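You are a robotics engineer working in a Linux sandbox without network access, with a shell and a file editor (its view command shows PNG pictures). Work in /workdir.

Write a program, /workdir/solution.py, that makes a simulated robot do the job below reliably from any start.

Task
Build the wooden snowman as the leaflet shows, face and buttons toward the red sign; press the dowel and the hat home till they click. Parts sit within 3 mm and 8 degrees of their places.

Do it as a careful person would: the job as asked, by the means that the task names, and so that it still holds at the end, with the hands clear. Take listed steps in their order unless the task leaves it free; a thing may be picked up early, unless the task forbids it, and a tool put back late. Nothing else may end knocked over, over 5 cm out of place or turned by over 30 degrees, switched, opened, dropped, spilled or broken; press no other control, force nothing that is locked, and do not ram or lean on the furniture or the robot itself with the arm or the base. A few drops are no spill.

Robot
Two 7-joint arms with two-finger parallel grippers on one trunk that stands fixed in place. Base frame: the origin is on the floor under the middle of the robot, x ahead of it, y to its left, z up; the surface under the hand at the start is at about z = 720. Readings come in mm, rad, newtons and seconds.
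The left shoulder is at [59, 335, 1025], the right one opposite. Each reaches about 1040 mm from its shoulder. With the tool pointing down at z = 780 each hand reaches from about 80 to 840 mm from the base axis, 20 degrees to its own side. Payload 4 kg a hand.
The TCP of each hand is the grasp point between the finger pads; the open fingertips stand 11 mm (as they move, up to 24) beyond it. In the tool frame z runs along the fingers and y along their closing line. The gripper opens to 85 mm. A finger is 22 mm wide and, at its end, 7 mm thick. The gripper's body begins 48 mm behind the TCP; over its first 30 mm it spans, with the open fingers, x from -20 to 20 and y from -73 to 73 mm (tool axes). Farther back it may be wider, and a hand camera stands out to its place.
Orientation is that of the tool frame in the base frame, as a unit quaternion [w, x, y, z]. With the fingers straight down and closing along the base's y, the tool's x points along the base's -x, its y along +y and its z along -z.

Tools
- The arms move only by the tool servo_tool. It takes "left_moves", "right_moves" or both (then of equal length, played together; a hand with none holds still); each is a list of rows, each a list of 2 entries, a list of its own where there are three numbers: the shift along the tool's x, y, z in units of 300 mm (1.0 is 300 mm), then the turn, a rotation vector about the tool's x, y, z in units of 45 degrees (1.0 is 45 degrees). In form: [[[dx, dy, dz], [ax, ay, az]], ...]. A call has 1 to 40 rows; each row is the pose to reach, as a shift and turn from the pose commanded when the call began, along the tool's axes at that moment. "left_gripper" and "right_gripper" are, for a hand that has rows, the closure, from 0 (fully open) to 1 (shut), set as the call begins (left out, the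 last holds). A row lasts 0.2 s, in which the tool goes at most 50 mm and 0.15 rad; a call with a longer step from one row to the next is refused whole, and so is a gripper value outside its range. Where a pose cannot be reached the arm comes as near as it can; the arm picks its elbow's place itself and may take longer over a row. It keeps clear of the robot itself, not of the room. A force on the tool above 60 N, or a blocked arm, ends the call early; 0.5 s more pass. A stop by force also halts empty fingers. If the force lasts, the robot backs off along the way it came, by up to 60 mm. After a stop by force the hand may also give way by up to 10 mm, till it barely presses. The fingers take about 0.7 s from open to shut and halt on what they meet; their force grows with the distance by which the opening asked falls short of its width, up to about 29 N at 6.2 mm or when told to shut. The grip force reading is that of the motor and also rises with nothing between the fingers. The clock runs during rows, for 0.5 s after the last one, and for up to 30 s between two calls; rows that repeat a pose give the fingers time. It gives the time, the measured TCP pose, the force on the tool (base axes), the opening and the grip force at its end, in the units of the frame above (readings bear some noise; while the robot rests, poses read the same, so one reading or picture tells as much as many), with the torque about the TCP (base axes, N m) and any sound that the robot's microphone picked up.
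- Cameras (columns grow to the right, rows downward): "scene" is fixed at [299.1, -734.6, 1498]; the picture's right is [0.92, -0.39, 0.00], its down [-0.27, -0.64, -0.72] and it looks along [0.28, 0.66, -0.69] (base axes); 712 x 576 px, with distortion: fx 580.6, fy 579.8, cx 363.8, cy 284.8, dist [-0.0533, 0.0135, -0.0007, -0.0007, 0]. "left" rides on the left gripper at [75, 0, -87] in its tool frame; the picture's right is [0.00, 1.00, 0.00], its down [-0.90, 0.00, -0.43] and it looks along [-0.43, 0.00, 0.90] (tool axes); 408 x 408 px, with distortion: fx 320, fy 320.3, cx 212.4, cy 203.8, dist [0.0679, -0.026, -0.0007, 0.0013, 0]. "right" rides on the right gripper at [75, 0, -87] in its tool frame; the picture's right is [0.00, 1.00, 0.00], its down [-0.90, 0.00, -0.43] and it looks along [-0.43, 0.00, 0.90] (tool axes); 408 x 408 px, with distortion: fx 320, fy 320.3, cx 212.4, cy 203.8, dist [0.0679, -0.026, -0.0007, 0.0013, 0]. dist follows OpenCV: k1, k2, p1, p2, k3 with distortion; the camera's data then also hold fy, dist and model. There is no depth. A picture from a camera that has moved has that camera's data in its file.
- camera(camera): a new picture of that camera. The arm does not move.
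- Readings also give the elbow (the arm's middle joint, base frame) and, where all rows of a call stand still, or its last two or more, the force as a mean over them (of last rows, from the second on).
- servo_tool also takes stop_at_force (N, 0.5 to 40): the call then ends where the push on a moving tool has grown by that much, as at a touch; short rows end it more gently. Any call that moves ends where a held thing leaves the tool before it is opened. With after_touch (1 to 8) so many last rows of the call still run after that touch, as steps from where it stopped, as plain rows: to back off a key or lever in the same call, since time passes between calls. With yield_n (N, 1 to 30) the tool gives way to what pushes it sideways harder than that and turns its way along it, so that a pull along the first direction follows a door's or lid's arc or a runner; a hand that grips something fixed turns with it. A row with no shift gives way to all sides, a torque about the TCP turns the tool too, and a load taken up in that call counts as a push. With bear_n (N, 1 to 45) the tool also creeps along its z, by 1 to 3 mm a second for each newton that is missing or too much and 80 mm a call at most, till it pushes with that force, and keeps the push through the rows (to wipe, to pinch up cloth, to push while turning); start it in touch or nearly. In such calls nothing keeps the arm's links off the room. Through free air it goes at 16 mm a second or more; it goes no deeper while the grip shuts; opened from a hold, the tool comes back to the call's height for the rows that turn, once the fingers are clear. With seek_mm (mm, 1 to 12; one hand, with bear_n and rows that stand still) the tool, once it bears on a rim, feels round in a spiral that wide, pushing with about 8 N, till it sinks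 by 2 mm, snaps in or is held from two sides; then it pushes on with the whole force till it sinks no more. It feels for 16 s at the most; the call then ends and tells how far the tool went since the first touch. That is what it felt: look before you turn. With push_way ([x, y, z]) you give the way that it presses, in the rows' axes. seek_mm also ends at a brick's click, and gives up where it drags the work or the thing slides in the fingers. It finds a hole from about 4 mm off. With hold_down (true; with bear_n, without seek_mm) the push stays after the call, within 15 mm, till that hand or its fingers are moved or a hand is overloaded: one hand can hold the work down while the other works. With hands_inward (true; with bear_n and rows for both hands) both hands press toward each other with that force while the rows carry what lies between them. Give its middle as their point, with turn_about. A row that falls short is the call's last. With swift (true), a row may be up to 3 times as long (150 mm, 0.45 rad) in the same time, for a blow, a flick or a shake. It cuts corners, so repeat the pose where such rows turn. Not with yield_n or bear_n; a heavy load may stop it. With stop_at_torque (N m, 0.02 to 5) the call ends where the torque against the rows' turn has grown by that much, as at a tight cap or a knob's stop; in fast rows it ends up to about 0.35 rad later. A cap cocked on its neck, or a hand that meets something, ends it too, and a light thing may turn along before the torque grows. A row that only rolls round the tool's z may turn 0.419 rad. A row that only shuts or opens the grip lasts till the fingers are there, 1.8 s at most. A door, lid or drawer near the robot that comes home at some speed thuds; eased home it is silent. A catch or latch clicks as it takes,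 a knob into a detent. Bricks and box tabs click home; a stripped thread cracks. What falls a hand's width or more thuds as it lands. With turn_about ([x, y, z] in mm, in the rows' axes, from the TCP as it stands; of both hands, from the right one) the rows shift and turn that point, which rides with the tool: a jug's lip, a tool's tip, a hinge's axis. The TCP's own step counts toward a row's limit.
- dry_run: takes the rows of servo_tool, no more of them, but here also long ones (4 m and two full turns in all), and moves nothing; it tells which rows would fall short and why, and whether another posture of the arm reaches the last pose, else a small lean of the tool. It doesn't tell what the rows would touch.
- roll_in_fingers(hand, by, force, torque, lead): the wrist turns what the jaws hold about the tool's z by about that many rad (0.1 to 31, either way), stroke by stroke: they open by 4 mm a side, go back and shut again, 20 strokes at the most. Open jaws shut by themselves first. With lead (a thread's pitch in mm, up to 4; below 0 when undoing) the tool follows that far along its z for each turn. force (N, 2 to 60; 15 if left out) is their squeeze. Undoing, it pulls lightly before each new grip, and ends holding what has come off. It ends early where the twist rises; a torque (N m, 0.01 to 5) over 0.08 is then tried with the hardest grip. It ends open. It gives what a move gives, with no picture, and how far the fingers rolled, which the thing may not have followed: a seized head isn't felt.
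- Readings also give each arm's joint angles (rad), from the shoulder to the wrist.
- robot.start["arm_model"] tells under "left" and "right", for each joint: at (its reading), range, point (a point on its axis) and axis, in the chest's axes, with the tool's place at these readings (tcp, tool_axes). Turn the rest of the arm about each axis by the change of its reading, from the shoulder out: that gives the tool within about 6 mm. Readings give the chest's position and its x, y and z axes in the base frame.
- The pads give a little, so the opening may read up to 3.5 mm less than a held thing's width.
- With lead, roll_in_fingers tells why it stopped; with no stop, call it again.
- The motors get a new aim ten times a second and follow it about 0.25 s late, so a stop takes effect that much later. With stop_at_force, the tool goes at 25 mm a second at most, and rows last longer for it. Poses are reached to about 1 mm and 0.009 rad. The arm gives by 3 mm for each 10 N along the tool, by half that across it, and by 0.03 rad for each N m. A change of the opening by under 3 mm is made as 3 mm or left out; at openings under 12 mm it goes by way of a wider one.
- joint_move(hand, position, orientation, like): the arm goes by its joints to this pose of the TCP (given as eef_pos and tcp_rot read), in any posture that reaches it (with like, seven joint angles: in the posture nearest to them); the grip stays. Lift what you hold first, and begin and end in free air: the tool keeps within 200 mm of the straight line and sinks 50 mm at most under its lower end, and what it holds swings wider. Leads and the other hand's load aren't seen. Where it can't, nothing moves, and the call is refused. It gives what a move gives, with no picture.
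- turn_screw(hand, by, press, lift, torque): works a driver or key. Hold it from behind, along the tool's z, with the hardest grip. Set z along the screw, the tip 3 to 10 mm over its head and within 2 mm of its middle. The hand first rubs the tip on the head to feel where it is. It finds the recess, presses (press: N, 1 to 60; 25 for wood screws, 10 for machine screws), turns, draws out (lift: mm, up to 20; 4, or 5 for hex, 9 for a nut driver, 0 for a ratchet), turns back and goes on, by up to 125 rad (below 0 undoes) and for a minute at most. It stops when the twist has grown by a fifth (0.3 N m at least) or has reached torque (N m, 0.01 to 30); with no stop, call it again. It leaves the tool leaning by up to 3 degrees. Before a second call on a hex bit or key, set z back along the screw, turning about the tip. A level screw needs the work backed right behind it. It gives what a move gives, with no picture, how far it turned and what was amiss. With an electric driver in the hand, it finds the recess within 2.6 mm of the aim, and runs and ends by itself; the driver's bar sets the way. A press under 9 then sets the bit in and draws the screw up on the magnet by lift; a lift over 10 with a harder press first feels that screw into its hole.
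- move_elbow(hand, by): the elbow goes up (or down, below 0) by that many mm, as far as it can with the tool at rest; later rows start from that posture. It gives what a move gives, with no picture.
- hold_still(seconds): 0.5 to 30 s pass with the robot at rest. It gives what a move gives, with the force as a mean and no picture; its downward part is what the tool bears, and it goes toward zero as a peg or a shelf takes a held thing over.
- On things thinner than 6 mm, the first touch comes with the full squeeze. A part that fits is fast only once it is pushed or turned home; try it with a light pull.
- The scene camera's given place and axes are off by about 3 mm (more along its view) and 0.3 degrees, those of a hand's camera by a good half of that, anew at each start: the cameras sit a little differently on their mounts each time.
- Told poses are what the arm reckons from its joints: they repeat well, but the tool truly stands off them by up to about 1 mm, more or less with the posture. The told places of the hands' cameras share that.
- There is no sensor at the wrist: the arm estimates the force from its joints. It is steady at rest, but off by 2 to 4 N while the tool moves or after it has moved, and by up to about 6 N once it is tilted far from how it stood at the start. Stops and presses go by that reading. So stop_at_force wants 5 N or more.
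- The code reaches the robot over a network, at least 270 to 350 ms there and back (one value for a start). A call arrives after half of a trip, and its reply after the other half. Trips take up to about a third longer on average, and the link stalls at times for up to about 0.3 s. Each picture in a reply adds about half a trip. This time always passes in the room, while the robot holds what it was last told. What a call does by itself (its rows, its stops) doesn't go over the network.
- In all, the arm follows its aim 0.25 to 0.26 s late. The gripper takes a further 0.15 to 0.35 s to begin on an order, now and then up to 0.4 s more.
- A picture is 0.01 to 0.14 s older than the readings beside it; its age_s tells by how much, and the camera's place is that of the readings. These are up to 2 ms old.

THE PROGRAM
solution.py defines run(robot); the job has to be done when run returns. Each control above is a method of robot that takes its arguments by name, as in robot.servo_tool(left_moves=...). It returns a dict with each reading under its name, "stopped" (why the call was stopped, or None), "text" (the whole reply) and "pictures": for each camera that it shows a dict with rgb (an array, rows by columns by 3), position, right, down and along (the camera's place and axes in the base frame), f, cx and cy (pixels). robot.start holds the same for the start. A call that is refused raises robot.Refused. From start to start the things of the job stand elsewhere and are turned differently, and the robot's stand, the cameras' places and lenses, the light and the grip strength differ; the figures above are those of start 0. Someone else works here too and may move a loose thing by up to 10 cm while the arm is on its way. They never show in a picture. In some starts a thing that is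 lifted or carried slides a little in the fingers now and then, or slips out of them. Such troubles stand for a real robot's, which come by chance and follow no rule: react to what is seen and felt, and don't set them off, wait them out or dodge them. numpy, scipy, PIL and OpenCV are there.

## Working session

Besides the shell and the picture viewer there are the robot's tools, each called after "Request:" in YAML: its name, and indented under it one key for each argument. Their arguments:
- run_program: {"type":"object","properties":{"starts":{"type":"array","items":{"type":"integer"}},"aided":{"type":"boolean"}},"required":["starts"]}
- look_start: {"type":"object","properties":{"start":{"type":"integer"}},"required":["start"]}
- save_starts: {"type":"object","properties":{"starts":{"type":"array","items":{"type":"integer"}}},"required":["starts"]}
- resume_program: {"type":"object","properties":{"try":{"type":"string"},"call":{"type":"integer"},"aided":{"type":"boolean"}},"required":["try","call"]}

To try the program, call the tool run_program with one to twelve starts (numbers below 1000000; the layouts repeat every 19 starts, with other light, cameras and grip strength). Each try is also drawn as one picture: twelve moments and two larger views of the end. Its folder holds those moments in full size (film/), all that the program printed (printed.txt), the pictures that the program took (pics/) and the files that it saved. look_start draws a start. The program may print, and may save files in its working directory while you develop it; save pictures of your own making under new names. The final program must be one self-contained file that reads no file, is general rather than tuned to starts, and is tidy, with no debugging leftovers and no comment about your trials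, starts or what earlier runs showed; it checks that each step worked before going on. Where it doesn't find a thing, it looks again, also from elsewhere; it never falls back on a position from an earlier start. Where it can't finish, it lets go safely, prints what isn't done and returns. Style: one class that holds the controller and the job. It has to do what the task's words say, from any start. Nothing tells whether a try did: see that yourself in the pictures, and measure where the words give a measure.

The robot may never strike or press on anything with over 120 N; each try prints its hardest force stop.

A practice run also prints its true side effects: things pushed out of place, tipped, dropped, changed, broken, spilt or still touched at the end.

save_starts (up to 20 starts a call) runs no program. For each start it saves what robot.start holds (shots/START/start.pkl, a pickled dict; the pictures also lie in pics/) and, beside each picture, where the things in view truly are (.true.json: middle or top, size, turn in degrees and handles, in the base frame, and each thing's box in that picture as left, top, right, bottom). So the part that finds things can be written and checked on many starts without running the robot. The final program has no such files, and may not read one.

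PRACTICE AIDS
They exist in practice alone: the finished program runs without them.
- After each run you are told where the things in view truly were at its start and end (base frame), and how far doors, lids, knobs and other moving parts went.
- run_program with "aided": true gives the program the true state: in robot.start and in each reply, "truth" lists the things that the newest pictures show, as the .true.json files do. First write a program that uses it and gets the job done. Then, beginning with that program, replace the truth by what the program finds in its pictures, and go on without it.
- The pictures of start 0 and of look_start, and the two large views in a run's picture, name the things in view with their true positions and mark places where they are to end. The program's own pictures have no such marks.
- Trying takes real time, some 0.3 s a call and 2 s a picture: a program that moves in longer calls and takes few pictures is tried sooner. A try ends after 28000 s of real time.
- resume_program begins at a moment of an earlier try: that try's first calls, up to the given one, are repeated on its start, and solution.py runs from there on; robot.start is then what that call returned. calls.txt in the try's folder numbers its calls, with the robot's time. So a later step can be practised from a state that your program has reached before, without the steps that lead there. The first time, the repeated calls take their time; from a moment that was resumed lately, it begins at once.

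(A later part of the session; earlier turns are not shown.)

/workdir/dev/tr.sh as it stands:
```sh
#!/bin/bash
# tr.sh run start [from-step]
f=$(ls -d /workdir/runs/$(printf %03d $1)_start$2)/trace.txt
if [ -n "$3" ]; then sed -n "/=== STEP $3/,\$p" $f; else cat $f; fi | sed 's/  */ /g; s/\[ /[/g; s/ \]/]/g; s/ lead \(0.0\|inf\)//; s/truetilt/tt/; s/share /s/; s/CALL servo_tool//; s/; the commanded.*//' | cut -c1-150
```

Request:
run_program:
  starts: [39,40,41,42,43,44,45,46,47,48,49,50]
  aided: true

```text
start 39: the program ran to its end; ended at 1208 s after 571 calls; force stops 0; side effects: none; picture: runs/046_start39/film.png
truly, at the start (base frame, mm): large ball middle [644.0, 58.0, 749.0], turned -107.0 degrees; buttoned ball middle [434.0, -125.0, 745.0], turned -71.0 degrees; felt scarf middle [665.0, 297.0, 730.0], turned 118.0 degrees; snowman head middle [472.0, 55.0, 742.0], turned 160.0 degrees; hat brim middle [655.0, -285.0, 737.0], turned -90.0 degrees; carrot nose middle [535.0, 205.0, 742.0], turned 180.0 degrees; twig arm middle [515.0, 297.0, 742.0], turned 90.0 degrees; twig arm middle [525.0, -397.0, 742.0], turned -90.0 degrees; long dowel middle [665.0, -185.0, 804.0], turned 180.0 degrees; hat crown middle [671.0, -455.0, 739.0], turned -57.0 degrees; log stand middle [595.0, -65.0, 743.0], turned -90.0 degrees; snowman project board middle [575.0, -65.0, 738.0], turned -90.0 degrees
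truly, at the end (base frame, mm): large ball middle [595.0, -66.0, 769.0], turned -76.0 degrees; buttoned ball middle [595.0, -66.0, 811.0], turned -89.0 degrees; felt scarf middle [600.0, -63.0, 834.0], turned -89.0 degrees; snowman head middle [596.0, -66.0, 854.0], turned -89.0 degrees; hat brim middle [595.0, -66.0, 872.0], turned -89.0 degrees; carrot nose middle [568.0, -66.0, 854.0], turned -179.0 degrees; twig arm middle [595.0, -29.0, 828.0], turned 90.0 degrees; twig arm middle [596.0, -102.0, 828.0], turned -88.0 degrees; hat crown middle [596.0, -66.0, 888.0], turned -176.0 degrees
The snowman is built.

start 40: the program ran to its end; ended at 1303 s after 600 calls; force stops 0; side effects: none; picture: runs/046_start40/film.png
truly, at the start (base frame, mm): large ball middle [616.0, 63.0, 749.0], turned 120.0 degrees; buttoned ball middle [468.0, -334.0, 745.0], turned -176.0 degrees; felt scarf middle [613.0, 285.0, 730.0], turned -152.0 degrees; snowman head middle [432.0, -205.0, 742.0], turned -155.0 degrees; hat brim middle [655.0, -285.0, 737.0], turned -90.0 degrees; carrot nose middle [535.0, 205.0, 742.0], turned 180.0 degrees; twig arm middle [515.0, 297.0, 742.0], turned 90.0 degrees; twig arm middle [525.0, -397.0, 742.0], turned -90.0 degrees; long dowel middle [665.0, -185.0, 804.0], turned 180.0 degrees; hat crown middle [612.0, -413.0, 739.0], turned -43.0 degrees; log stand middle [595.0, -65.0, 743.0], turned -90.0 degrees; snowman project board middle [575.0, -65.0, 738.0], turned -90.0 degrees; snowman leaflet middle [856.0, -39.0, 853.0], turned -93.0 degrees
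truly, at the end (base frame, mm): large ball middle [596.0, -64.0, 769.0], turned -178.0 degrees; buttoned ball middle [595.0, -64.0, 811.0], turned -90.0 degrees; felt scarf middle [600.0, -61.0, 834.0], turned -90.0 degrees; snowman head middle [596.0, -63.0, 854.0], turned -90.0 degrees; hat brim middle [595.0, -63.0, 872.0], turned 29.0 degrees; carrot nose middle [566.0, -63.0, 854.0], turned 179.0 degrees; twig arm middle [596.0, -27.0, 828.0], turned 89.0 degrees; twig arm middle [595.0, -100.0, 828.0], turned -90.0 degrees; hat crown middle [595.0, -63.0, 888.0], turned 166.0 degrees
The snowman is built.

start 41: the program ran to its end; ended at 1345 s after 640 calls; force stops 0; side effects: none; picture: runs/046_start41/film.png
truly, at the start (base frame, mm): large ball middle [751.0, -166.0, 749.0], turned 151.0 degrees; buttoned ball middle [600.0, -241.0, 745.0], turned -43.0 degrees; felt scarf middle [647.0, 137.0, 730.0], turned -34.0 degrees; snowman head middle [414.0, 115.0, 736.0], turned -108.0 degrees; hat brim middle [705.0, -335.0, 737.0], turned -90.0 degrees; carrot nose middle [585.0, 155.0, 742.0], turned 180.0 degrees; twig arm middle [565.0, 247.0, 742.0], turned 90.0 degrees; twig arm middle [575.0, -447.0, 742.0], turned -90.0 degrees; long dowel middle [715.0, -235.0, 804.0], turned 180.0 degrees; hat crown middle [661.0, -474.0, 739.0], turned -120.0 degrees; log stand middle [645.0, -115.0, 743.0], turned -90.0 degrees; snowman project board middle [625.0, -115.0, 738.0], turned -90.0 degrees
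truly, at the end (base frame, mm): large ball middle [646.0, -115.0, 769.0], turned -149.0 degrees; buttoned ball middle [645.0, -114.0, 811.0], turned -89.0 degrees; felt scarf middle [650.0, -112.0, 834.0], turned -89.0 degrees; snowman head middle [646.0, -114.0, 854.0], turned -91.0 degrees; hat brim middle [646.0, -114.0, 872.0], turned 91.0 degrees; carrot nose middle [618.0, -114.0, 854.0], turned -180.0 degrees; twig arm middle [645.0, -78.0, 828.0], turned 90.0 degrees; twig arm middle [646.0, -151.0, 828.0], turned -88.0 degrees; hat crown middle [645.0, -114.0, 888.0], turned -92.0 degrees
The snowman is built.

start 42: the program ran to its end; ended at 1305 s after 625 calls; force stops 0; side effects: none; picture: runs/046_start42/film.png
truly, at the start (base frame, mm): large ball middle [672.0, 28.0, 749.0], turned -103.0 degrees; buttoned ball middle [510.0, -269.0, 745.0], turned -10.0 degrees; felt scarf middle [516.0, 296.0, 730.0], turned -15.0 degrees; snowman head middle [509.0, 119.0, 742.0], turned 33.0 degrees; hat brim middle [705.0, -335.0, 737.0], turned -90.0 degrees; carrot nose middle [585.0, 155.0, 742.0], turned 180.0 degrees; twig arm middle [565.0, 247.0, 742.0], turned 90.0 degrees; twig arm middle [575.0, -447.0, 742.0], turned -90.0 degrees; long dowel middle [715.0, -235.0, 804.0], turned 180.0 degrees; hat crown middle [688.0, -450.0, 739.0], turned -171.0 degrees; log stand middle [645.0, -115.0, 743.0], turned -90.0 degrees; snowman project board middle [625.0, -115.0, 738.0], turned -90.0 degrees
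truly, at the end (base frame, mm): large ball middle [647.0, -115.0, 769.0], turned -13.0 degrees; buttoned ball middle [646.0, -115.0, 811.0], turned -90.0 degrees; felt scarf middle [651.0, -113.0, 834.0], turned -90.0 degrees; snowman head middle [647.0, -115.0, 854.0], turned -90.0 degrees; hat brim middle [647.0, -115.0, 872.0], turned 0.0 degrees; carrot nose middle [620.0, -115.0, 854.0], turned 179.0 degrees; twig arm middle [646.0, -79.0, 828.0], turned 90.0 degrees; twig arm middle [646.0, -152.0, 828.0], turned -91.0 degrees; hat crown middle [646.0, -115.0, 888.0], turned -51.0 degrees
   REFUSED joint_move it found no way there; nothing moved
   REFUSED joint_move it found no way there; nothing moved
The snowman is built.

start 43: the program ran to its end; ended at 1376 s after 646 calls; force stops 0; side effects: none; picture: runs/046_start43/film.png
truly, at the start (base frame, mm): large ball middle [810.0, 264.0, 743.0], turned -13.0 degrees; buttoned ball middle [482.0, -224.0, 745.0], turned -154.0 degrees; felt scarf middle [434.0, 330.0, 730.0], turned 45.0 degrees; snowman head middle [479.0, 104.0, 742.0], turned -127.0 degrees; hat brim middle [655.0, -285.0, 737.0], turned -90.0 degrees; carrot nose middle [535.0, 205.0, 742.0], turned -180.0 degrees; twig arm middle [515.0, 297.0, 742.0], turned 90.0 degrees; twig arm middle [525.0, -397.0, 742.0], turned -90.0 degrees; long dowel middle [665.0, -185.0, 804.0], turned -180.0 degrees; hat crown middle [668.0, -395.0, 739.0], turned -151.0 degrees; log stand middle [595.0, -65.0, 743.0], turned -90.0 degrees; snowman project board middle [575.0, -65.0, 738.0], turned -90.0 degrees; snowman leaflet middle [868.0, -130.0, 853.0], turned -96.0 degrees
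truly, at the end (base frame, mm): large ball middle [593.0, -64.0, 769.0], turned -72.0 degrees; buttoned ball middle [593.0, -65.0, 811.0], turned -91.0 degrees; felt scarf middle [598.0, -63.0, 834.0], turned -91.0 degrees; snowman head middle [593.0, -65.0, 854.0], turned -91.0 degrees; hat brim middle [593.0, -65.0, 872.0], turned 119.0 degrees; carrot nose middle [566.0, -64.0, 854.0], turned 179.0 degrees; twig arm middle [594.0, -28.0, 828.0], turned 88.0 degrees; twig arm middle [593.0, -102.0, 828.0], turned -91.0 degrees; hat crown middle [593.0, -64.0, 888.0], turned -2.0 degrees
The snowman is built.

start 44: the program ran to its end; ended at 1538 s after 688 calls; force stops 0; side effects: none; picture: runs/046_start44/film.png
truly, at the start (base frame, mm): large ball middle [702.0, 187.0, 749.0], turned -84.0 degrees; buttoned ball middle [448.0, -333.0, 745.0], turned -81.0 degrees; felt scarf middle [460.0, 438.0, 730.0], turned -95.0 degrees; snowman head middle [490.0, 221.0, 742.0], turned 102.0 degrees; hat brim middle [655.0, -185.0, 737.0], turned -90.0 degrees; carrot nose middle [535.0, 305.0, 742.0], turned 180.0 degrees; twig arm middle [515.0, 397.0, 742.0], turned 90.0 degrees; twig arm middle [525.0, -297.0, 742.0], turned -90.0 degrees; long dowel middle [665.0, -85.0, 804.0], turned -180.0 degrees; hat crown middle [618.0, -346.0, 739.0], turned -45.0 degrees; log stand middle [595.0, 35.0, 743.0], turned -90.0 degrees; snowman project board middle [575.0, 35.0, 738.0], turned -90.0 degrees; snowman leaflet middle [852.0, 58.0, 853.0], turned -90.0 degrees
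truly, at the end (base frame, mm): large ball middle [596.0, 35.0, 769.0], turned -144.0 degrees; buttoned ball middle [596.0, 35.0, 811.0], turned -91.0 degrees; felt scarf middle [600.0, 38.0, 834.0], turned -85.0 degrees; snowman head middle [596.0, 35.0, 854.0], turned -90.0 degrees; hat brim middle [595.0, 35.0, 872.0], turned -61.0 degrees; carrot nose middle [568.0, 35.0, 854.0], turned 180.0 degrees; twig arm middle [597.0, 72.0, 828.0], turned 89.0 degrees; twig arm middle [594.0, -2.0, 828.0], turned -92.0 degrees; hat crown middle [595.0, 34.0, 888.0], turned -165.0 degrees
   REFUSED joint_move it found no way there; nothing moved
   REFUSED joint_move it found no way there; nothing moved
The snowman is built.

start 45: the program ran to its end; ended at 2102 s after 959 calls; force stops 0; side effects: none; picture: runs/046_start45/film.png
truly, at the start (base frame, mm): large ball middle [696.0, 105.0, 749.0], turned 43.0 degrees; buttoned ball middle [496.0, -204.0, 745.0], turned 94.0 degrees; felt scarf middle [494.0, 243.0, 730.0], turned -62.0 degrees; snowman head middle [507.0, 94.0, 742.0], turned 75.0 degrees; hat brim middle [655.0, -235.0, 737.0], turned -90.0 degrees; carrot nose middle [535.0, 255.0, 742.0], turned 180.0 degrees; twig arm middle [515.0, 347.0, 742.0], turned 90.0 degrees; twig arm middle [525.0, -347.0, 742.0], turned -90.0 degrees; long dowel middle [665.0, -135.0, 804.0], turned 180.0 degrees; hat crown middle [583.0, -358.0, 739.0], turned -100.0 degrees; log stand middle [595.0, -15.0, 743.0], turned -90.0 degrees; snowman project board middle [575.0, -15.0, 738.0], turned -90.0 degrees; snowman leaflet middle [861.0, -5.0, 853.0], turned -86.0 degrees
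truly, at the end (base frame, mm): large ball middle [595.0, -14.0, 769.0], turned -47.0 degrees; buttoned ball middle [596.0, -15.0, 811.0], turned -90.0 degrees; felt scarf middle [600.0, -12.0, 834.0], turned -90.0 degrees; snowman head middle [596.0, -14.0, 854.0], turned -90.0 degrees; hat brim middle [596.0, -14.0, 872.0], turned -88.0 degrees; carrot nose middle [567.0, -14.0, 854.0], turned -179.0 degrees; twig arm middle [596.0, 22.0, 828.0], turned 90.0 degrees; twig arm middle [596.0, -51.0, 828.0], turned -90.0 degrees; hat crown middle [596.0, -14.0, 888.0], turned -10.0 degrees
head: the head slipped out of the fingers
nose: the nose slipped out of the fingers
right twig: the right twig does not go in
The snowman is built.

start 46: the program ran to its end; ended at 1483 s after 691 calls; force stops 0; side effects: none; picture: runs/046_start46/film.png
truly, at the start (base frame, mm): large ball middle [616.0, 158.0, 749.0], turned 70.0 degrees; buttoned ball middle [586.0, -317.0, 745.0], turned 147.0 degrees; felt scarf middle [546.0, 300.0, 730.0], turned -92.0 degrees; snowman head middle [433.0, -216.0, 742.0], turned -113.0 degrees; hat brim middle [655.0, -285.0, 737.0], turned -90.0 degrees; carrot nose middle [535.0, 205.0, 742.0], turned 180.0 degrees; twig arm middle [515.0, 297.0, 742.0], turned 90.0 degrees; twig arm middle [525.0, -397.0, 742.0], turned -90.0 degrees; long dowel middle [665.0, -185.0, 804.0], turned 180.0 degrees; hat crown middle [631.0, -396.0, 739.0], turned -169.0 degrees; log stand middle [595.0, -65.0, 743.0], turned -90.0 degrees; snowman project board middle [575.0, -65.0, 738.0], turned -90.0 degrees; snowman leaflet middle [869.0, -80.0, 853.0], turned -91.0 degrees
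truly, at the end (base frame, mm): large ball middle [595.0, -63.0, 769.0], turned 132.0 degrees; buttoned ball middle [595.0, -62.0, 811.0], turned -89.0 degrees; felt scarf middle [599.0, -60.0, 834.0], turned -89.0 degrees; snowman head middle [595.0, -62.0, 854.0], turned -89.0 degrees; hat brim middle [595.0, -62.0, 872.0], turned -27.0 degrees; carrot nose middle [567.0, -62.0, 854.0], turned -180.0 degrees; twig arm middle [594.0, -25.0, 828.0], turned 91.0 degrees; twig arm middle [596.0, -99.0, 828.0], turned -89.0 degrees; hat crown middle [594.0, -62.0, 888.0], turned 101.0 degrees
The snowman is built.

start 47: the program ran to its end; ended at 1646 s after 754 calls; force stops 0; side effects: none; picture: runs/046_start47/film.png
truly, at the start (base frame, mm): large ball middle [695.0, -111.0, 749.0], turned -166.0 degrees; buttoned ball middle [433.0, -198.0, 745.0], turned -52.0 degrees; felt scarf middle [646.0, 294.0, 730.0], turned 123.0 degrees; snowman head middle [525.0, 51.0, 742.0], turned -54.0 degrees; hat brim middle [655.0, -285.0, 737.0], turned -90.0 degrees; carrot nose middle [535.0, 205.0, 742.0], turned 180.0 degrees; twig arm middle [515.0, 297.0, 742.0], turned 90.0 degrees; twig arm middle [525.0, -397.0, 742.0], turned -90.0 degrees; long dowel middle [665.0, -185.0, 804.0], turned 180.0 degrees; hat crown middle [639.0, -431.0, 739.0], turned 27.0 degrees; log stand middle [595.0, -65.0, 743.0], turned -90.0 degrees; snowman project board middle [575.0, -65.0, 738.0], turned -90.0 degrees
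truly, at the end (base frame, mm): large ball middle [594.0, -64.0, 769.0], turned -111.0 degrees; buttoned ball middle [594.0, -64.0, 811.0], turned -89.0 degrees; felt scarf middle [599.0, -62.0, 834.0], turned -89.0 degrees; snowman head middle [595.0, -64.0, 854.0], turned -89.0 degrees; hat brim middle [595.0, -64.0, 872.0], turned 71.0 degrees; carrot nose middle [568.0, -65.0, 854.0], turned -179.0 degrees; twig arm middle [594.0, -27.0, 828.0], turned 91.0 degrees; twig arm middle [582.0, -127.0, 743.0], turned 88.0 degrees; hat crown middle [594.0, -65.0, 888.0], turned -32.0 degrees
right twig: cannot make out how the right twig lies
right twig: cannot make out how the right twig lies
right twig: cannot make out how the right twig lies
right twig: cannot make out how the right twig lies
right twig: cannot make out how the right twig lies
right twig: cannot make out how the right twig lies
Not done: right twig

start 48: the program ran to its end; ended at 1506 s after 675 calls; force stops 0; side effects: none; picture: runs/046_start48/film.png
truly, at the start (base frame, mm): large ball middle [671.0, 57.0, 749.0], turned -143.0 degrees; buttoned ball middle [499.0, 37.0, 745.0], turned 97.0 degrees; felt scarf middle [684.0, 268.0, 730.0], turned -136.0 degrees; snowman head middle [522.0, 115.0, 742.0], turned 112.0 degrees; hat brim middle [705.0, -285.0, 737.0], turned -90.0 degrees; carrot nose middle [585.0, 205.0, 742.0], turned 180.0 degrees; twig arm middle [565.0, 297.0, 742.0], turned 90.0 degrees; twig arm middle [575.0, -397.0, 742.0], turned -90.0 degrees; long dowel middle [715.0, -185.0, 804.0], turned 180.0 degrees; hat crown middle [715.0, -461.0, 739.0], turned -67.0 degrees; log stand middle [645.0, -65.0, 743.0], turned -90.0 degrees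; snowman project board middle [625.0, -65.0, 738.0], turned -90.0 degrees
truly, at the end (base frame, mm): large ball middle [645.0, -66.0, 769.0], turned -83.0 degrees; buttoned ball middle [645.0, -66.0, 811.0], turned -87.0 degrees; felt scarf middle [649.0, -64.0, 834.0], turned -93.0 degrees; snowman head middle [645.0, -66.0, 854.0], turned -90.0 degrees; hat brim middle [645.0, -66.0, 872.0], turned -59.0 degrees; carrot nose middle [617.0, -66.0, 854.0], turned -179.0 degrees; twig arm middle [643.0, -29.0, 828.0], turned 93.0 degrees; twig arm middle [647.0, -103.0, 828.0], turned -87.0 degrees; hat crown middle [645.0, -66.0, 888.0], turned 90.0 degrees
   REFUSED joint_move it found no way there; nothing moved
head: there is no free way to the head
The snowman is built.

start 49: the program ran to its end; ended at 528 s after 251 calls; force stops 0; side effects: none; picture: runs/046_start49/film.png
truly, at the start (base frame, mm): large ball middle [782.0, 270.0, 743.0], turned 124.0 degrees; buttoned ball middle [448.0, -374.0, 745.0], turned 144.0 degrees; felt scarf middle [472.0, 290.0, 730.0], turned 123.0 degrees; snowman head middle [368.0, 158.0, 736.0], turned -81.0 degrees; hat brim middle [655.0, -285.0, 737.0], turned -90.0 degrees; carrot nose middle [535.0, 205.0, 742.0], turned 180.0 degrees; twig arm middle [515.0, 297.0, 742.0], turned 90.0 degrees; twig arm middle [525.0, -397.0, 742.0], turned -90.0 degrees; long dowel middle [665.0, -185.0, 804.0], turned 180.0 degrees; hat crown middle [593.0, -370.0, 739.0], turned -24.0 degrees; log stand middle [595.0, -65.0, 743.0], turned -90.0 degrees; snowman project board middle [575.0, -65.0, 738.0], turned -90.0 degrees; snowman leaflet middle [850.0, -26.0, 853.0], turned -91.0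 degrees
truly, at the end (base frame, mm): felt scarf middle [472.0, 290.0, 730.0], turned 123.0 degrees; snowman head middle [368.0, 158.0, 736.0], turned -81.0 degrees; hat brim middle [655.0, -285.0, 737.0], turned -90.0 degrees; carrot nose middle [535.0, 205.0, 742.0], turned 180.0 degrees; twig arm middle [515.0, 297.0, 742.0], turned 90.0 degrees; twig arm middle [525.0, -397.0, 742.0], turned -90.0 degrees; hat crown middle [593.0, -370.0, 739.0], turned -24.0 degrees
dowel: the dowel slipped out of the fingers
scarf: no hand can get at the scarf
scarf: no hand can get at the scarf
scarf: no hand can get at the scarf
scarf: no hand can get at the scarf
scarf: no hand can get at the scarf
scarf: no hand can get at the scarf
scarf: no hand can get at the scarf
Not done: scarf, head, brim, crown, nose, left twig, right twig

start 50: the program ran to its end; ended at 1428 s after 649 calls; force stops 0; side effects: none; picture: runs/046_start50/film.png
truly, at the start (base frame, mm): large ball middle [620.0, 38.0, 749.0], turned 47.0 degrees; buttoned ball middle [472.0, -452.0, 745.0], turned 18.0 degrees; felt scarf middle [455.0, 219.0, 730.0], turned 145.0 degrees; snowman head middle [509.0, 18.0, 742.0], turned 30.0 degrees; hat brim middle [655.0, -335.0, 737.0], turned -90.0 degrees; carrot nose middle [535.0, 155.0, 742.0], turned 180.0 degrees; twig arm middle [515.0, 247.0, 742.0], turned 90.0 degrees; twig arm middle [525.0, -447.0, 742.0], turned -90.0 degrees; long dowel middle [665.0, -235.0, 804.0], turned 180.0 degrees; hat crown middle [628.0, -447.0, 739.0], turned 52.0 degrees; log stand middle [595.0, -115.0, 743.0], turned -90.0 degrees; snowman project board middle [575.0, -115.0, 738.0], turned -90.0 degrees
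truly, at the end (base frame, mm): large ball middle [595.0, -115.0, 769.0], turned 136.0 degrees; buttoned ball middle [594.0, -115.0, 811.0], turned -90.0 degrees; felt scarf middle [599.0, -112.0, 834.0], turned -90.0 degrees; snowman head middle [594.0, -115.0, 854.0], turned -90.0 degrees; hat brim middle [594.0, -114.0, 872.0], turned 66.0 degrees; carrot nose middle [567.0, -115.0, 854.0], turned -180.0 degrees; twig arm middle [594.0, -78.0, 828.0], turned 90.0 degrees; twig arm middle [594.0, -152.0, 828.0], turned -91.0 degrees; hat crown middle [594.0, -114.0, 888.0], turned 171.0 degrees; log stand middle [595.0, -115.0, 743.0], turned -90.0 degrees; snowman project board middle [575.0, -115.0, 738.0], turned -90.0 degrees
The snowman is built.
```

```bash
cd /workdir; cat simout/e.txt; dev/tr.sh 46 47 "right twig" | head -60; dev/tr.sh 46 49 | head -70
```

```text
L11 seed 2 stand [595. -65.] ok rows 2828 swings 12 pics 109 plans 11 room 0.07 low -3.5 60s moved ['buttoned ball']
      1 lowest ball 44 51 [770. 244. 783.] 23.0 held large ball gaps -3.5 23 tool [763. 253. 787.]
      1 LOW -3.5 left row 0/17 noarm -3.5 {'dowel': 2.5} ['carry', 'insert', 'sight', 'hover', 'go_to_best', 'go']
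L11 seed 3 stand [529. -93.] ok rows 3068 swings 16 pics 114 plans 12 room 0.05 low -13.9 150s moved ['stand', 'dowel', 'buttoned ball']
      1 lowest ball 40 51 [778. 274. 774.] 23.0 held large ball gaps -13.9 44 tool [778. 276. 778.]
      1 LOW -13.9 left row 0/12 noarm -13.9 {} ['carry', 'insert', 'sight', 'hover', 'go_to_best', 'go']
[541 1162s] === STEP right twig
[543 1167s] inspect right twig r 1 [524.8 -397.6 742.7] az 67.5 tilt 88.1 s0.84 err [-0.2 -0.6 0.7] yaw 0.7 tt 0
[545 1171s] inspect right twig r 2 [524.7 -396.7 742.9] az 169.5 tilt 90.7 s0.80 err [-0.3 0.3 0.9] yaw -179.7 tt 0
[545 1171s] PLAN right twig right cost 68 pick az -90 tilt 62 camaz -90 put az 91 tilt 37 camaz 91 [595. -105. 828.] yaw 91 grip [-8. 0. 22.8]
[548 1182s] take right twig r 1 [523.7 -397. 742.] az 89.6 tilt 90.0 s0.85 err [-1.3 -0. 0.] yaw 179.6 tt 0
[556 1201s] see_load right twig r 1 [607.1 -128.1 838.4] az 90.8 tilt 65.0 s0.97 err [-0.9 -1.1 0.4] yaw 179.7 tt 25
[556 1201s] see_host stand r 1 [594.1 -66.4 736.] az -180.0 tilt 0.0 s0.95 err [0.1 -0.4 0.] yaw 0.0 tt 0
[556 1201s] see_host buttoned ball r 1 [594.5 -66.2 811.] az -179.1 tilt 0.4 s0.98 err [-0.5 -0.2 0.] yaw -0.1 tt 0
[562 1218s] see_load right twig l 1 [596. -125.9 840.5] az 91.1 tilt 64.8 s0.76 err [-0. -0.9 0.5] yaw 179.5 tt 26
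[562 1218s] watch buttoned ball l 1 [594.5 -65.7 811.8] az -179.1 tilt 0.7 s0.92 err [-0.5 0.3 0.8] yaw -0.1 tt 0
[576 1240s] pushed crown short 0.8 clicks 3
[586 1253s] pushed right twig short -5.9 clicks 3
[589 1257s] pushed right twig short -6.1 clicks 3
[599 1279s] inspect right twig r 1 [598.3 -110.8 832.7] az 110.1 tilt 62.8 s0.43 err [4.3 -83.8 4.7] yaw -174.1 tt 25
[602 1290s] inspect right twig r 2 [587. -107.6 838.3] az 122.9 tilt 70.0 s0.42 err [-7. -80.6 10.3] yaw -168.9 tt 25
[608 1306s] inspect right twig r 1 [600.3 -101.9 830.5] az 86.0 tilt 62.2 s0.44 err [6.3 -74.9 2.5] yaw 175.3 tt 25
[611 1314s] inspect right twig r 2 [594.6 -77.6 843.1] az 89.1 tilt 71.1 s0.49 err [0.6 -50.6 15.1] yaw -172.6 tt 25
[624 1351s] inspect right twig r 1 [599.2 -19.9 729.3] az 148.4 tilt 91.8 s0.42 err [5.2 7.1 -98.7] yaw 84.2 tt 25
[626 1355s] inspect right twig r 2 [567.2 -29.9 763.5] az -150.9 tilt 98.8 s0.39 err [-26.8 -2.9 -64.5] yaw 120.9 tt 25
[626 1355s] >> right twig: cannot make out how the right twig lies
[630 1361s] inspect right twig r 1 [580.2 -24.3 724.4] az 12.4 tilt 79.2 s0.32 err [-1.8 102.7 -18.6] yaw 105.0 tt 37
[632 1364s] inspect right twig r 2 [634.8 -69.2 583.7] az 0.5 tilt 87.7 s0.39 err [52.8 57.8 -159.3] yaw 98.0 tt 37
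[636 1371s] inspect right twig r 1 [596.2 -103.9 827.] az 91.4 tilt 61.5 s0.39 err [2.2 -76.9 -1.] yaw 176.1 tt 25
[639 1381s] inspect right twig r 2 [601.9 -103.3 828.4] az 75.0 tilt 62.2 s0.37 err [7.9 -76.3 0.4] yaw 174.1 tt 25
[649 1402s] inspect right twig r 1 [581.7 -127.6 744.] az -54.5 tilt 86.0 s0.75 err [-0.3 -0.6 1.] yaw 5.3 tt 37
[651 1406s] inspect right twig r 2 [580.7 -133.8 739.3] az -87.7 tilt 71.7 s0.57 err [-1.3 -6.8 -3.7] yaw 4.2 tt 37
[651 1406s] >> right twig: cannot make out how the right twig lies
[655 1420s] inspect right twig r 1 [585.6 -125.8 738.2] az 85.4 tilt 92.8 s0.72 err [3.6 1.2 -4.8] yaw -18.8 tt 37
[657 1426s] inspect right twig r 2 [583.2 -122.7 757.4] az -74.1 tilt 85.8 s0.47 err [1.2 4.3 14.4] yaw -15.8 tt 37
[661 1438s] inspect right twig r 1 [593.7 -97.4 829.2] az 96.5 tilt 68.2 s0.37 err [-0.3 -70.4 1.2] yaw 177.6 tt 25
[665 1450s] inspect right twig r 2 [592.8 -103.9 831.] az 126.1 tilt 65.2 s0.36 err [-1.2 -76.9 3.] yaw -170.0 tt 25
[675 1471s] inspect right twig r 1 [582. -127.1 743.6] az -46.4 tilt 86.5 s0.73 err [-0. -0.1 0.6] yaw 5.2 tt 37
[677 1474s] inspect right twig r 2 [581.1 -134.2 739.3] az -92.5 tilt 71.5 s0.57 err [-0.9 -7.2 -3.7] yaw 4.5 tt 37
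[677 1474s] >> right twig: cannot make out how the right twig lies
[681 1487s] inspect right twig r 1 [581.7 -125.3 744.9] az -79.2 tilt 85.3 s0.81 err [-0.3 1.7 1.9] yaw -10.3 tt 37
[683 1492s] inspect right twig r 2 [581.8 -125.5 736.6] az -132.3 tilt 82.8 s0.62 err [-0.2 1.5 -6.4] yaw -0.3 tt 37
[687 1499s] inspect right twig r 1 [595.5 -99.3 828.6] az 98.8 tilt 62.7 s0.38 err [1.5 -72.3 0.6] yaw -171.7 tt 25
[690 1506s] inspect right twig r 2 [599.2 -105.9 827.9] az 62.1 tilt 61.0 s0.35 err [5.2 -78.9 -0.1] yaw 176.9 tt 25
[700 1526s] inspect right twig r 1 [581.9 -127.6 743.5] az -51.1 tilt 86.0 s0.75 err [-0.1 -0.6 0.5] yaw 5.2 tt 37
[702 1529s] inspect right twig r 2 [581. -133.8 739.6] az -91.0 tilt 71.3 s0.58 err [-1. -6.8 -3.4] yaw 4.3 tt 37
[702 1529s] >> right twig: cannot make out how the right twig lies
[706 1542s] inspect right twig r 1 [581.6 -126. 744.9] az -60.9 tilt 86.7 s0.84 err [-0.4 1. 1.9] yaw -11.3 tt 37
[708 1546s] inspect right twig r 2 [581.5 -126.3 737.5] az -135.2 tilt 83.6 s0.62 err [-0.5 0.7 -5.5] yaw 0.2 tt 37
[712 1554s] inspect right twig r 1 [590.6 -100.3 830.5] az 89.0 tilt 64.1 s0.36 err [-3.4 -73.3 2.5] yaw 177.0 tt 25
[715 1560s] inspect right twig r 2 [599. -100.2 829.] az 68.3 tilt 60.1 s0.35 err [5. -73.2 1.] yaw 174.6 tt 25
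[725 1581s] inspect right twig r 1 [586.7 -13.1 746.4] az 175.9 tilt 95.5 s0.33 err [-7.3 13.9 -81.6] yaw 97.3 tt 25
[727 1587s] inspect right twig r 2 [600.1 -42.8 703.1] az 2.1 tilt 87.2 s0.35 err [18.1 84.2 -39.9] yaw 101.8 tt 37
[727 1587s] >> right twig: cannot make out how the right twig lies
[731 1594s] inspect right twig r 1 [560.3 -26.1 744.7] az -3.9 tilt 95.4 s0.32 err [-33.7 0.9 -83.3] yaw -54.0 tt 25
[734 1600s] inspect right twig r 2 [619.1 -24.6 729.3] az 10.6 tilt 93.6 s0.40 err [25.1 2.4 -98.7] yaw -108.7 tt 25
[738 1610s] inspect right twig r 1 [596.6 -102.6 828.7] az 69.0 tilt 63.4 s0.49 err [2.6 -75.6 0.7] yaw -177.4 tt 25
[740 1616s] inspect right twig r 2 [592.2 -107.2 832.5] az 58.9 tilt 64.5 s0.29 err [-1.8 -80.2 4.5] yaw 175.3 tt 25
[750 1635s] inspect right twig r 1 [581.7 -127.3 743.8] az -53.3 tilt 85.4 s0.75 err [-0.3 -0.3 0.8] yaw 5.0 tt 37
[752 1638s] inspect right twig r 2 [580.8 -134. 739.5] az -89.0 tilt 75.3 s0.55 err [-1.2 -7. -3.5] yaw 6.7 tt 37
[752 1638s] >> right twig: cannot make out how the right twig lies
[752 1638s] === FAILED right twig
[754 1646s] >> Not done: right twig
[28 75s] === STEP dowel
[30 78s] inspect dowel r 1 [665.9 -185.6 804.5] az -0.3 tilt 2.0 s0.92 err [0.9 -0.6 0.5] yaw -90.3 tt 0
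[32 81s] inspect dowel r 2 [665.3 -185.6 803.5] az -0.3 tilt 0.1 s0.91 err [0.3 -0.6 -0.5] yaw -90.3 tt 0
[32 81s] PLAN dowel right cost 5 pick az 10 tilt 0 camaz 15 put az -165 tilt 0 camaz -165 [595. -65. 810.] yaw -180 grip [-0. -0. 78.7]
[35 88s] take dowel r 1 [665.7 -185.2 804.] az -0.3 tilt 0.1 s1.00 err [0.7 -0.2 0.] yaw -90.3 tt 0
[40 95s]  stopped in row 5 (right hand): the held thing left the tool
[40 97s] >> dowel: the dowel slipped out of the fingers
[48 111s] inspect dowel r 1 [594.3 -59. 809.2] az 179.8 tilt 1.5 s0.46 err [-70.7 126. 5.2] yaw 75.8 tt 0
[50 116s] inspect dowel r 2 [595.6 -67.7 808.5] az 179.4 tilt 1.3 s0.46 err [-69.4 117.3 4.5] yaw 75.4 tt 0
[60 142s] inspect dowel r 1 [665.5 -186.1 804.5] az -0.1 tilt 1.3 s1.00 err [0.5 -1.1 0.5] yaw -104.1 tt 0
[62 149s] inspect dowel r 2 [665.5 -185.2 803.5] az -0.2 tilt 0.2 s0.98 err [0.5 -0.2 -0.5] yaw -104.2 tt 0
[62 149s] PLAN dowel right cost 5 pick az 116 tilt 0 camaz 120 put az -60 tilt 0 camaz -60 [595. -65. 810.] yaw 180 grip [-0. -0. 78.7]
[66 158s] take dowel r 1 [665.2 -185. 804.] az -0.2 tilt 0.2 s1.00 err [0.2 -0. 0.] yaw -104.2 tt 0
[74 174s] see_load dowel r 1 [594.6 -53.1 833.9] az 179.6 tilt 0.5 s1.00 err [-0.4 -0.1 -0.1] yaw -103.4 tt 0
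[74 174s] see_host stand r 1 [595.1 -65.2 736.] az 179.6 tilt 0.0 s0.97 err [0.1 -0.2 0.] yaw -0.4 tt 0
[87 191s] pushed dowel short -1.4 clicks 0
[94 200s] pushed dowel short -8.4 clicks 0
[101 216s] inspect dowel r 1 [593.5 -64.1 814.] az -180.0 tilt 0.6 s0.96 err [-1.5 0.9 -1.] yaw -103.0 tt 0
[104 227s] inspect dowel r 2 [595.7 -65.4 814.8] az 179.8 tilt 0.5 s0.97 err [0.7 -0.4 -0.2] yaw -103.2 tt 0
[120 249s]  None ['heard: snap']
[120 250s] pushed dowel short -2.4 clicks 1
[127 266s] inspect dowel r 1 [595.1 -65.6 808.6] az 179.5 tilt 0.6 s0.95 err [0.1 -0.6 -1.4] yaw -103.5 tt 1
[130 277s] inspect dowel r 2 [595.3 -65.7 809.5] az 179.5 tilt 0.7 s0.97 err [0.3 -0.7 -0.5] yaw -103.5 tt 1
[130 277s] === DONE dowel
[130 277s] === STEP large ball
[132 280s] inspect large ball l 1 [782.2 270.8 743.] az -0.2 tilt 0.9 s1.00 lead 1.8 err [0.2 0.8 -0.] yaw -34.2 tt 0
[134 284s] inspect large ball l 2 [782.1 270.1 741.9] az 0.4 tilt 0.5 s0.86 lead 3.4 err [0.1 0.1 -1.1] yaw -33.6 tt 0
[134 284s] PLAN large ball left cost 25 pick az -60 tilt 60 camaz -60 put az -0 tilt 60 camaz -0 [595. -65. 769.] yaw 60 grip [-0. -0. 8.2]
[138 297s] take large ball l 1 [780.7 271.4 743.] az 0.4 tilt 0.0 s0.99 err [-1.3 1.4 -0.] yaw -33.6 tt 0
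[145 310s] see_load large ball l 1 [533.6 -101.8 920.6] az 60.0 tilt 0.4 s1.00 err [-0.4 1.2 -0.4] yaw -34.0 tt 0
[145 310s] see_host stand l 1 [595.2 -64.6 736.] az 180.0 tilt 0.0 s0.00 err [0.2 0.4 0.] yaw -0.0 tt 0
[145 310s] see_host dowel l 1 [594.6 -64. 809.5] az 179.5 tilt 0.7 s0.97 err [-0.4 2. -0.5] yaw -103.5 tt 1
[154 323s] pushed large ball short -0.6 clicks 1
[157 331s] pushed large ball short -141.9 clicks 1
[167 361s] inspect large ball r 1 [595.5 -65.5 769.1] az 0.4 tilt 0.2 s0.91 lead 9.3 err [-0.5 0.5 0.1] yaw -93.6 tt 0
[169 364s] inspect large ball r 2 [595.7 -65.5 769.1] az 0.1 tilt 0.5 s0.90 lead 9.3 err [-0.3 0.5 0.1] yaw -93.9 tt 0
[169 364s] === DONE large ball
[169 364s] === STEP buttoned ball
[171 370s] inspect buttoned ball r 1 [447.6 -374.8 744.1] az 54.0 tilt 0.5 s0.98 lead 1.3 err [-0.4 -0.8 -0.9] yaw 0.0 tt 0
[173 374s] inspect buttoned ball r 2 [447.8 -374.8 744.8] az 54.6 tilt 0.6 s0.91 lead 3.1 err [-0.2 -0.8 -0.2] yaw 0.6 tt 0
[173 374s] PLAN buttoned ball left cost 16 pick az -80 tilt 30 camaz -80 put az 45 tilt 30 camaz 45 [596. -65. 811.] yaw -180 grip [0. 0. 10.]
[177 387s] take buttoned ball l 1 [448.1 -373.6 745.] az 54.3 tilt 0.0 s0.97 err [0.1 0.4 -0.] yaw 0.3 tt 0
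[186 410s] see_load buttoned ball l 1 [534.1 -29.5 917.] az 180.0 tilt 1.0 s0.97 err [0.1 -0.5 -1.] yaw 1.0 tt 1
[186 410s] see_host stand l 1 [595.3 -65.3 736.] az -179.7 tilt 0.0 s1.00 err [-0.7 -0.3 -0.] yaw 0.3 tt 0
[186 410s] see_host dowel l 1 [595.9 -65.5 810.] az 0.3 tilt 0.6 s1.00 err [-0.1 -0.5 -0.] yaw 77.3 tt 0
[195 422s] pushed buttoned ball short -0.7 clicks 1
[198 428s] pushed buttoned ball short -95.7 clicks 1
[205 446s] inspect buttoned ball r 1 [594.6 -64.4 810.9] az 179.4 tilt 0.0 s0.93 lead 0.3 err [-0.4 0.6 -0.1] yaw 0.4 tt 0
[207 450s] inspect buttoned ball r 2 [594.8 -64.4 810.9] az 179.4 tilt 0.6 s0.87 lead 2.2 err [-0.2 0.6 -0.1] yaw 0.4 tt 0
[207 450s] === DONE buttoned ball
[207 450s] === STEP scarf
[210 455s] inspect scarf l 1 [475.4 295.4 730.1] az 34.1 tilt 0.8 s0.94 err [3.4 5.4 0.1] yaw 1.1 tt 0
[212 459s] inspect scarf l 2 [475.2 295.7 731.3] az 33.2 tilt 1.6 s0.75 err [3.2 5.7 1.3] yaw 0.2 tt 0
[212 459s] >> scarf: no hand can get at the scarf
[216 467s] inspect scarf l 1 [474.2 294.9 729.8] az 33.3 tilt 1.4 s0.97 err [2.2 4.9 -0.2] yaw 0.3 tt 0
[219 477s] inspect scarf l 2 [473.7 294.6 728.9] az 33.4 tilt 0.6 s0.94 err [1.7 4.6 -1.1] yaw 0.4 tt 0
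[219 477s] >> scarf: no hand can get at the scarf
[223 484s] inspect scarf l 1 [473.7 294.4 729.8] az 33.5 tilt 2.2 s0.95 err [1.7 4.4 -0.2] yaw 0.5 tt 0
[225 486s] inspect scarf l 2 [473.5 294.6 728.8] az 33.7 tilt 1.3 s0.92 err [1.5 4.6 -1.2] yaw 0.7 tt 0
[225 486s] >> scarf: no hand can get at the scarf
[229 492s] inspect scarf l 1 [474.4 295. 729.9] az 33.1 tilt 1.1 s0.96 err [2.4 5. -0.1] yaw 0.1 tt 0
[231 494s] inspect scarf l 2 [473.4 294.5 728.4] az 33.6 tilt 1.6 s0.93 err [1.4 4.5 -1.6] yaw 0.6 tt 0
[231 494s] >> scarf: no hand can get at the scarf
[235 500s] inspect scarf l 1 [473.8 294.2 729.6] az 32.6 tilt 0.9 s0.90 err [1.8 4.2 -0.4] yaw -0.4 tt 0
[237 503s] inspect scarf l 2 [473.3 294.6 728.6] az 33.6 tilt 1.6 s0.93 err [1.3 4.6 -1.4] yaw 0.6 tt 0
[237 503s] >> scarf: no hand can get at the scarf
[241 508s] inspect scarf l 1 [474.4 294.8 729.7] az 33.1 tilt 1.2 s0.98 err [2.4 4.8 -0.3] yaw 0.1 tt 0
[243 511s] inspect scarf l 2 [473.8 294.6 728.6] az 33.2 tilt 0.3 s0.91 err [1.8 4.6 -1.4] yaw 0.2 tt 0
[243 511s] >> scarf: no hand can get at the scarf
[247 516s] inspect scarf l 1 [473.9 294.5 729.5] az 32.9 tilt 0.7 s0.86 err [1.9 4.5 -0.5] yaw -0.1 tt 0
```

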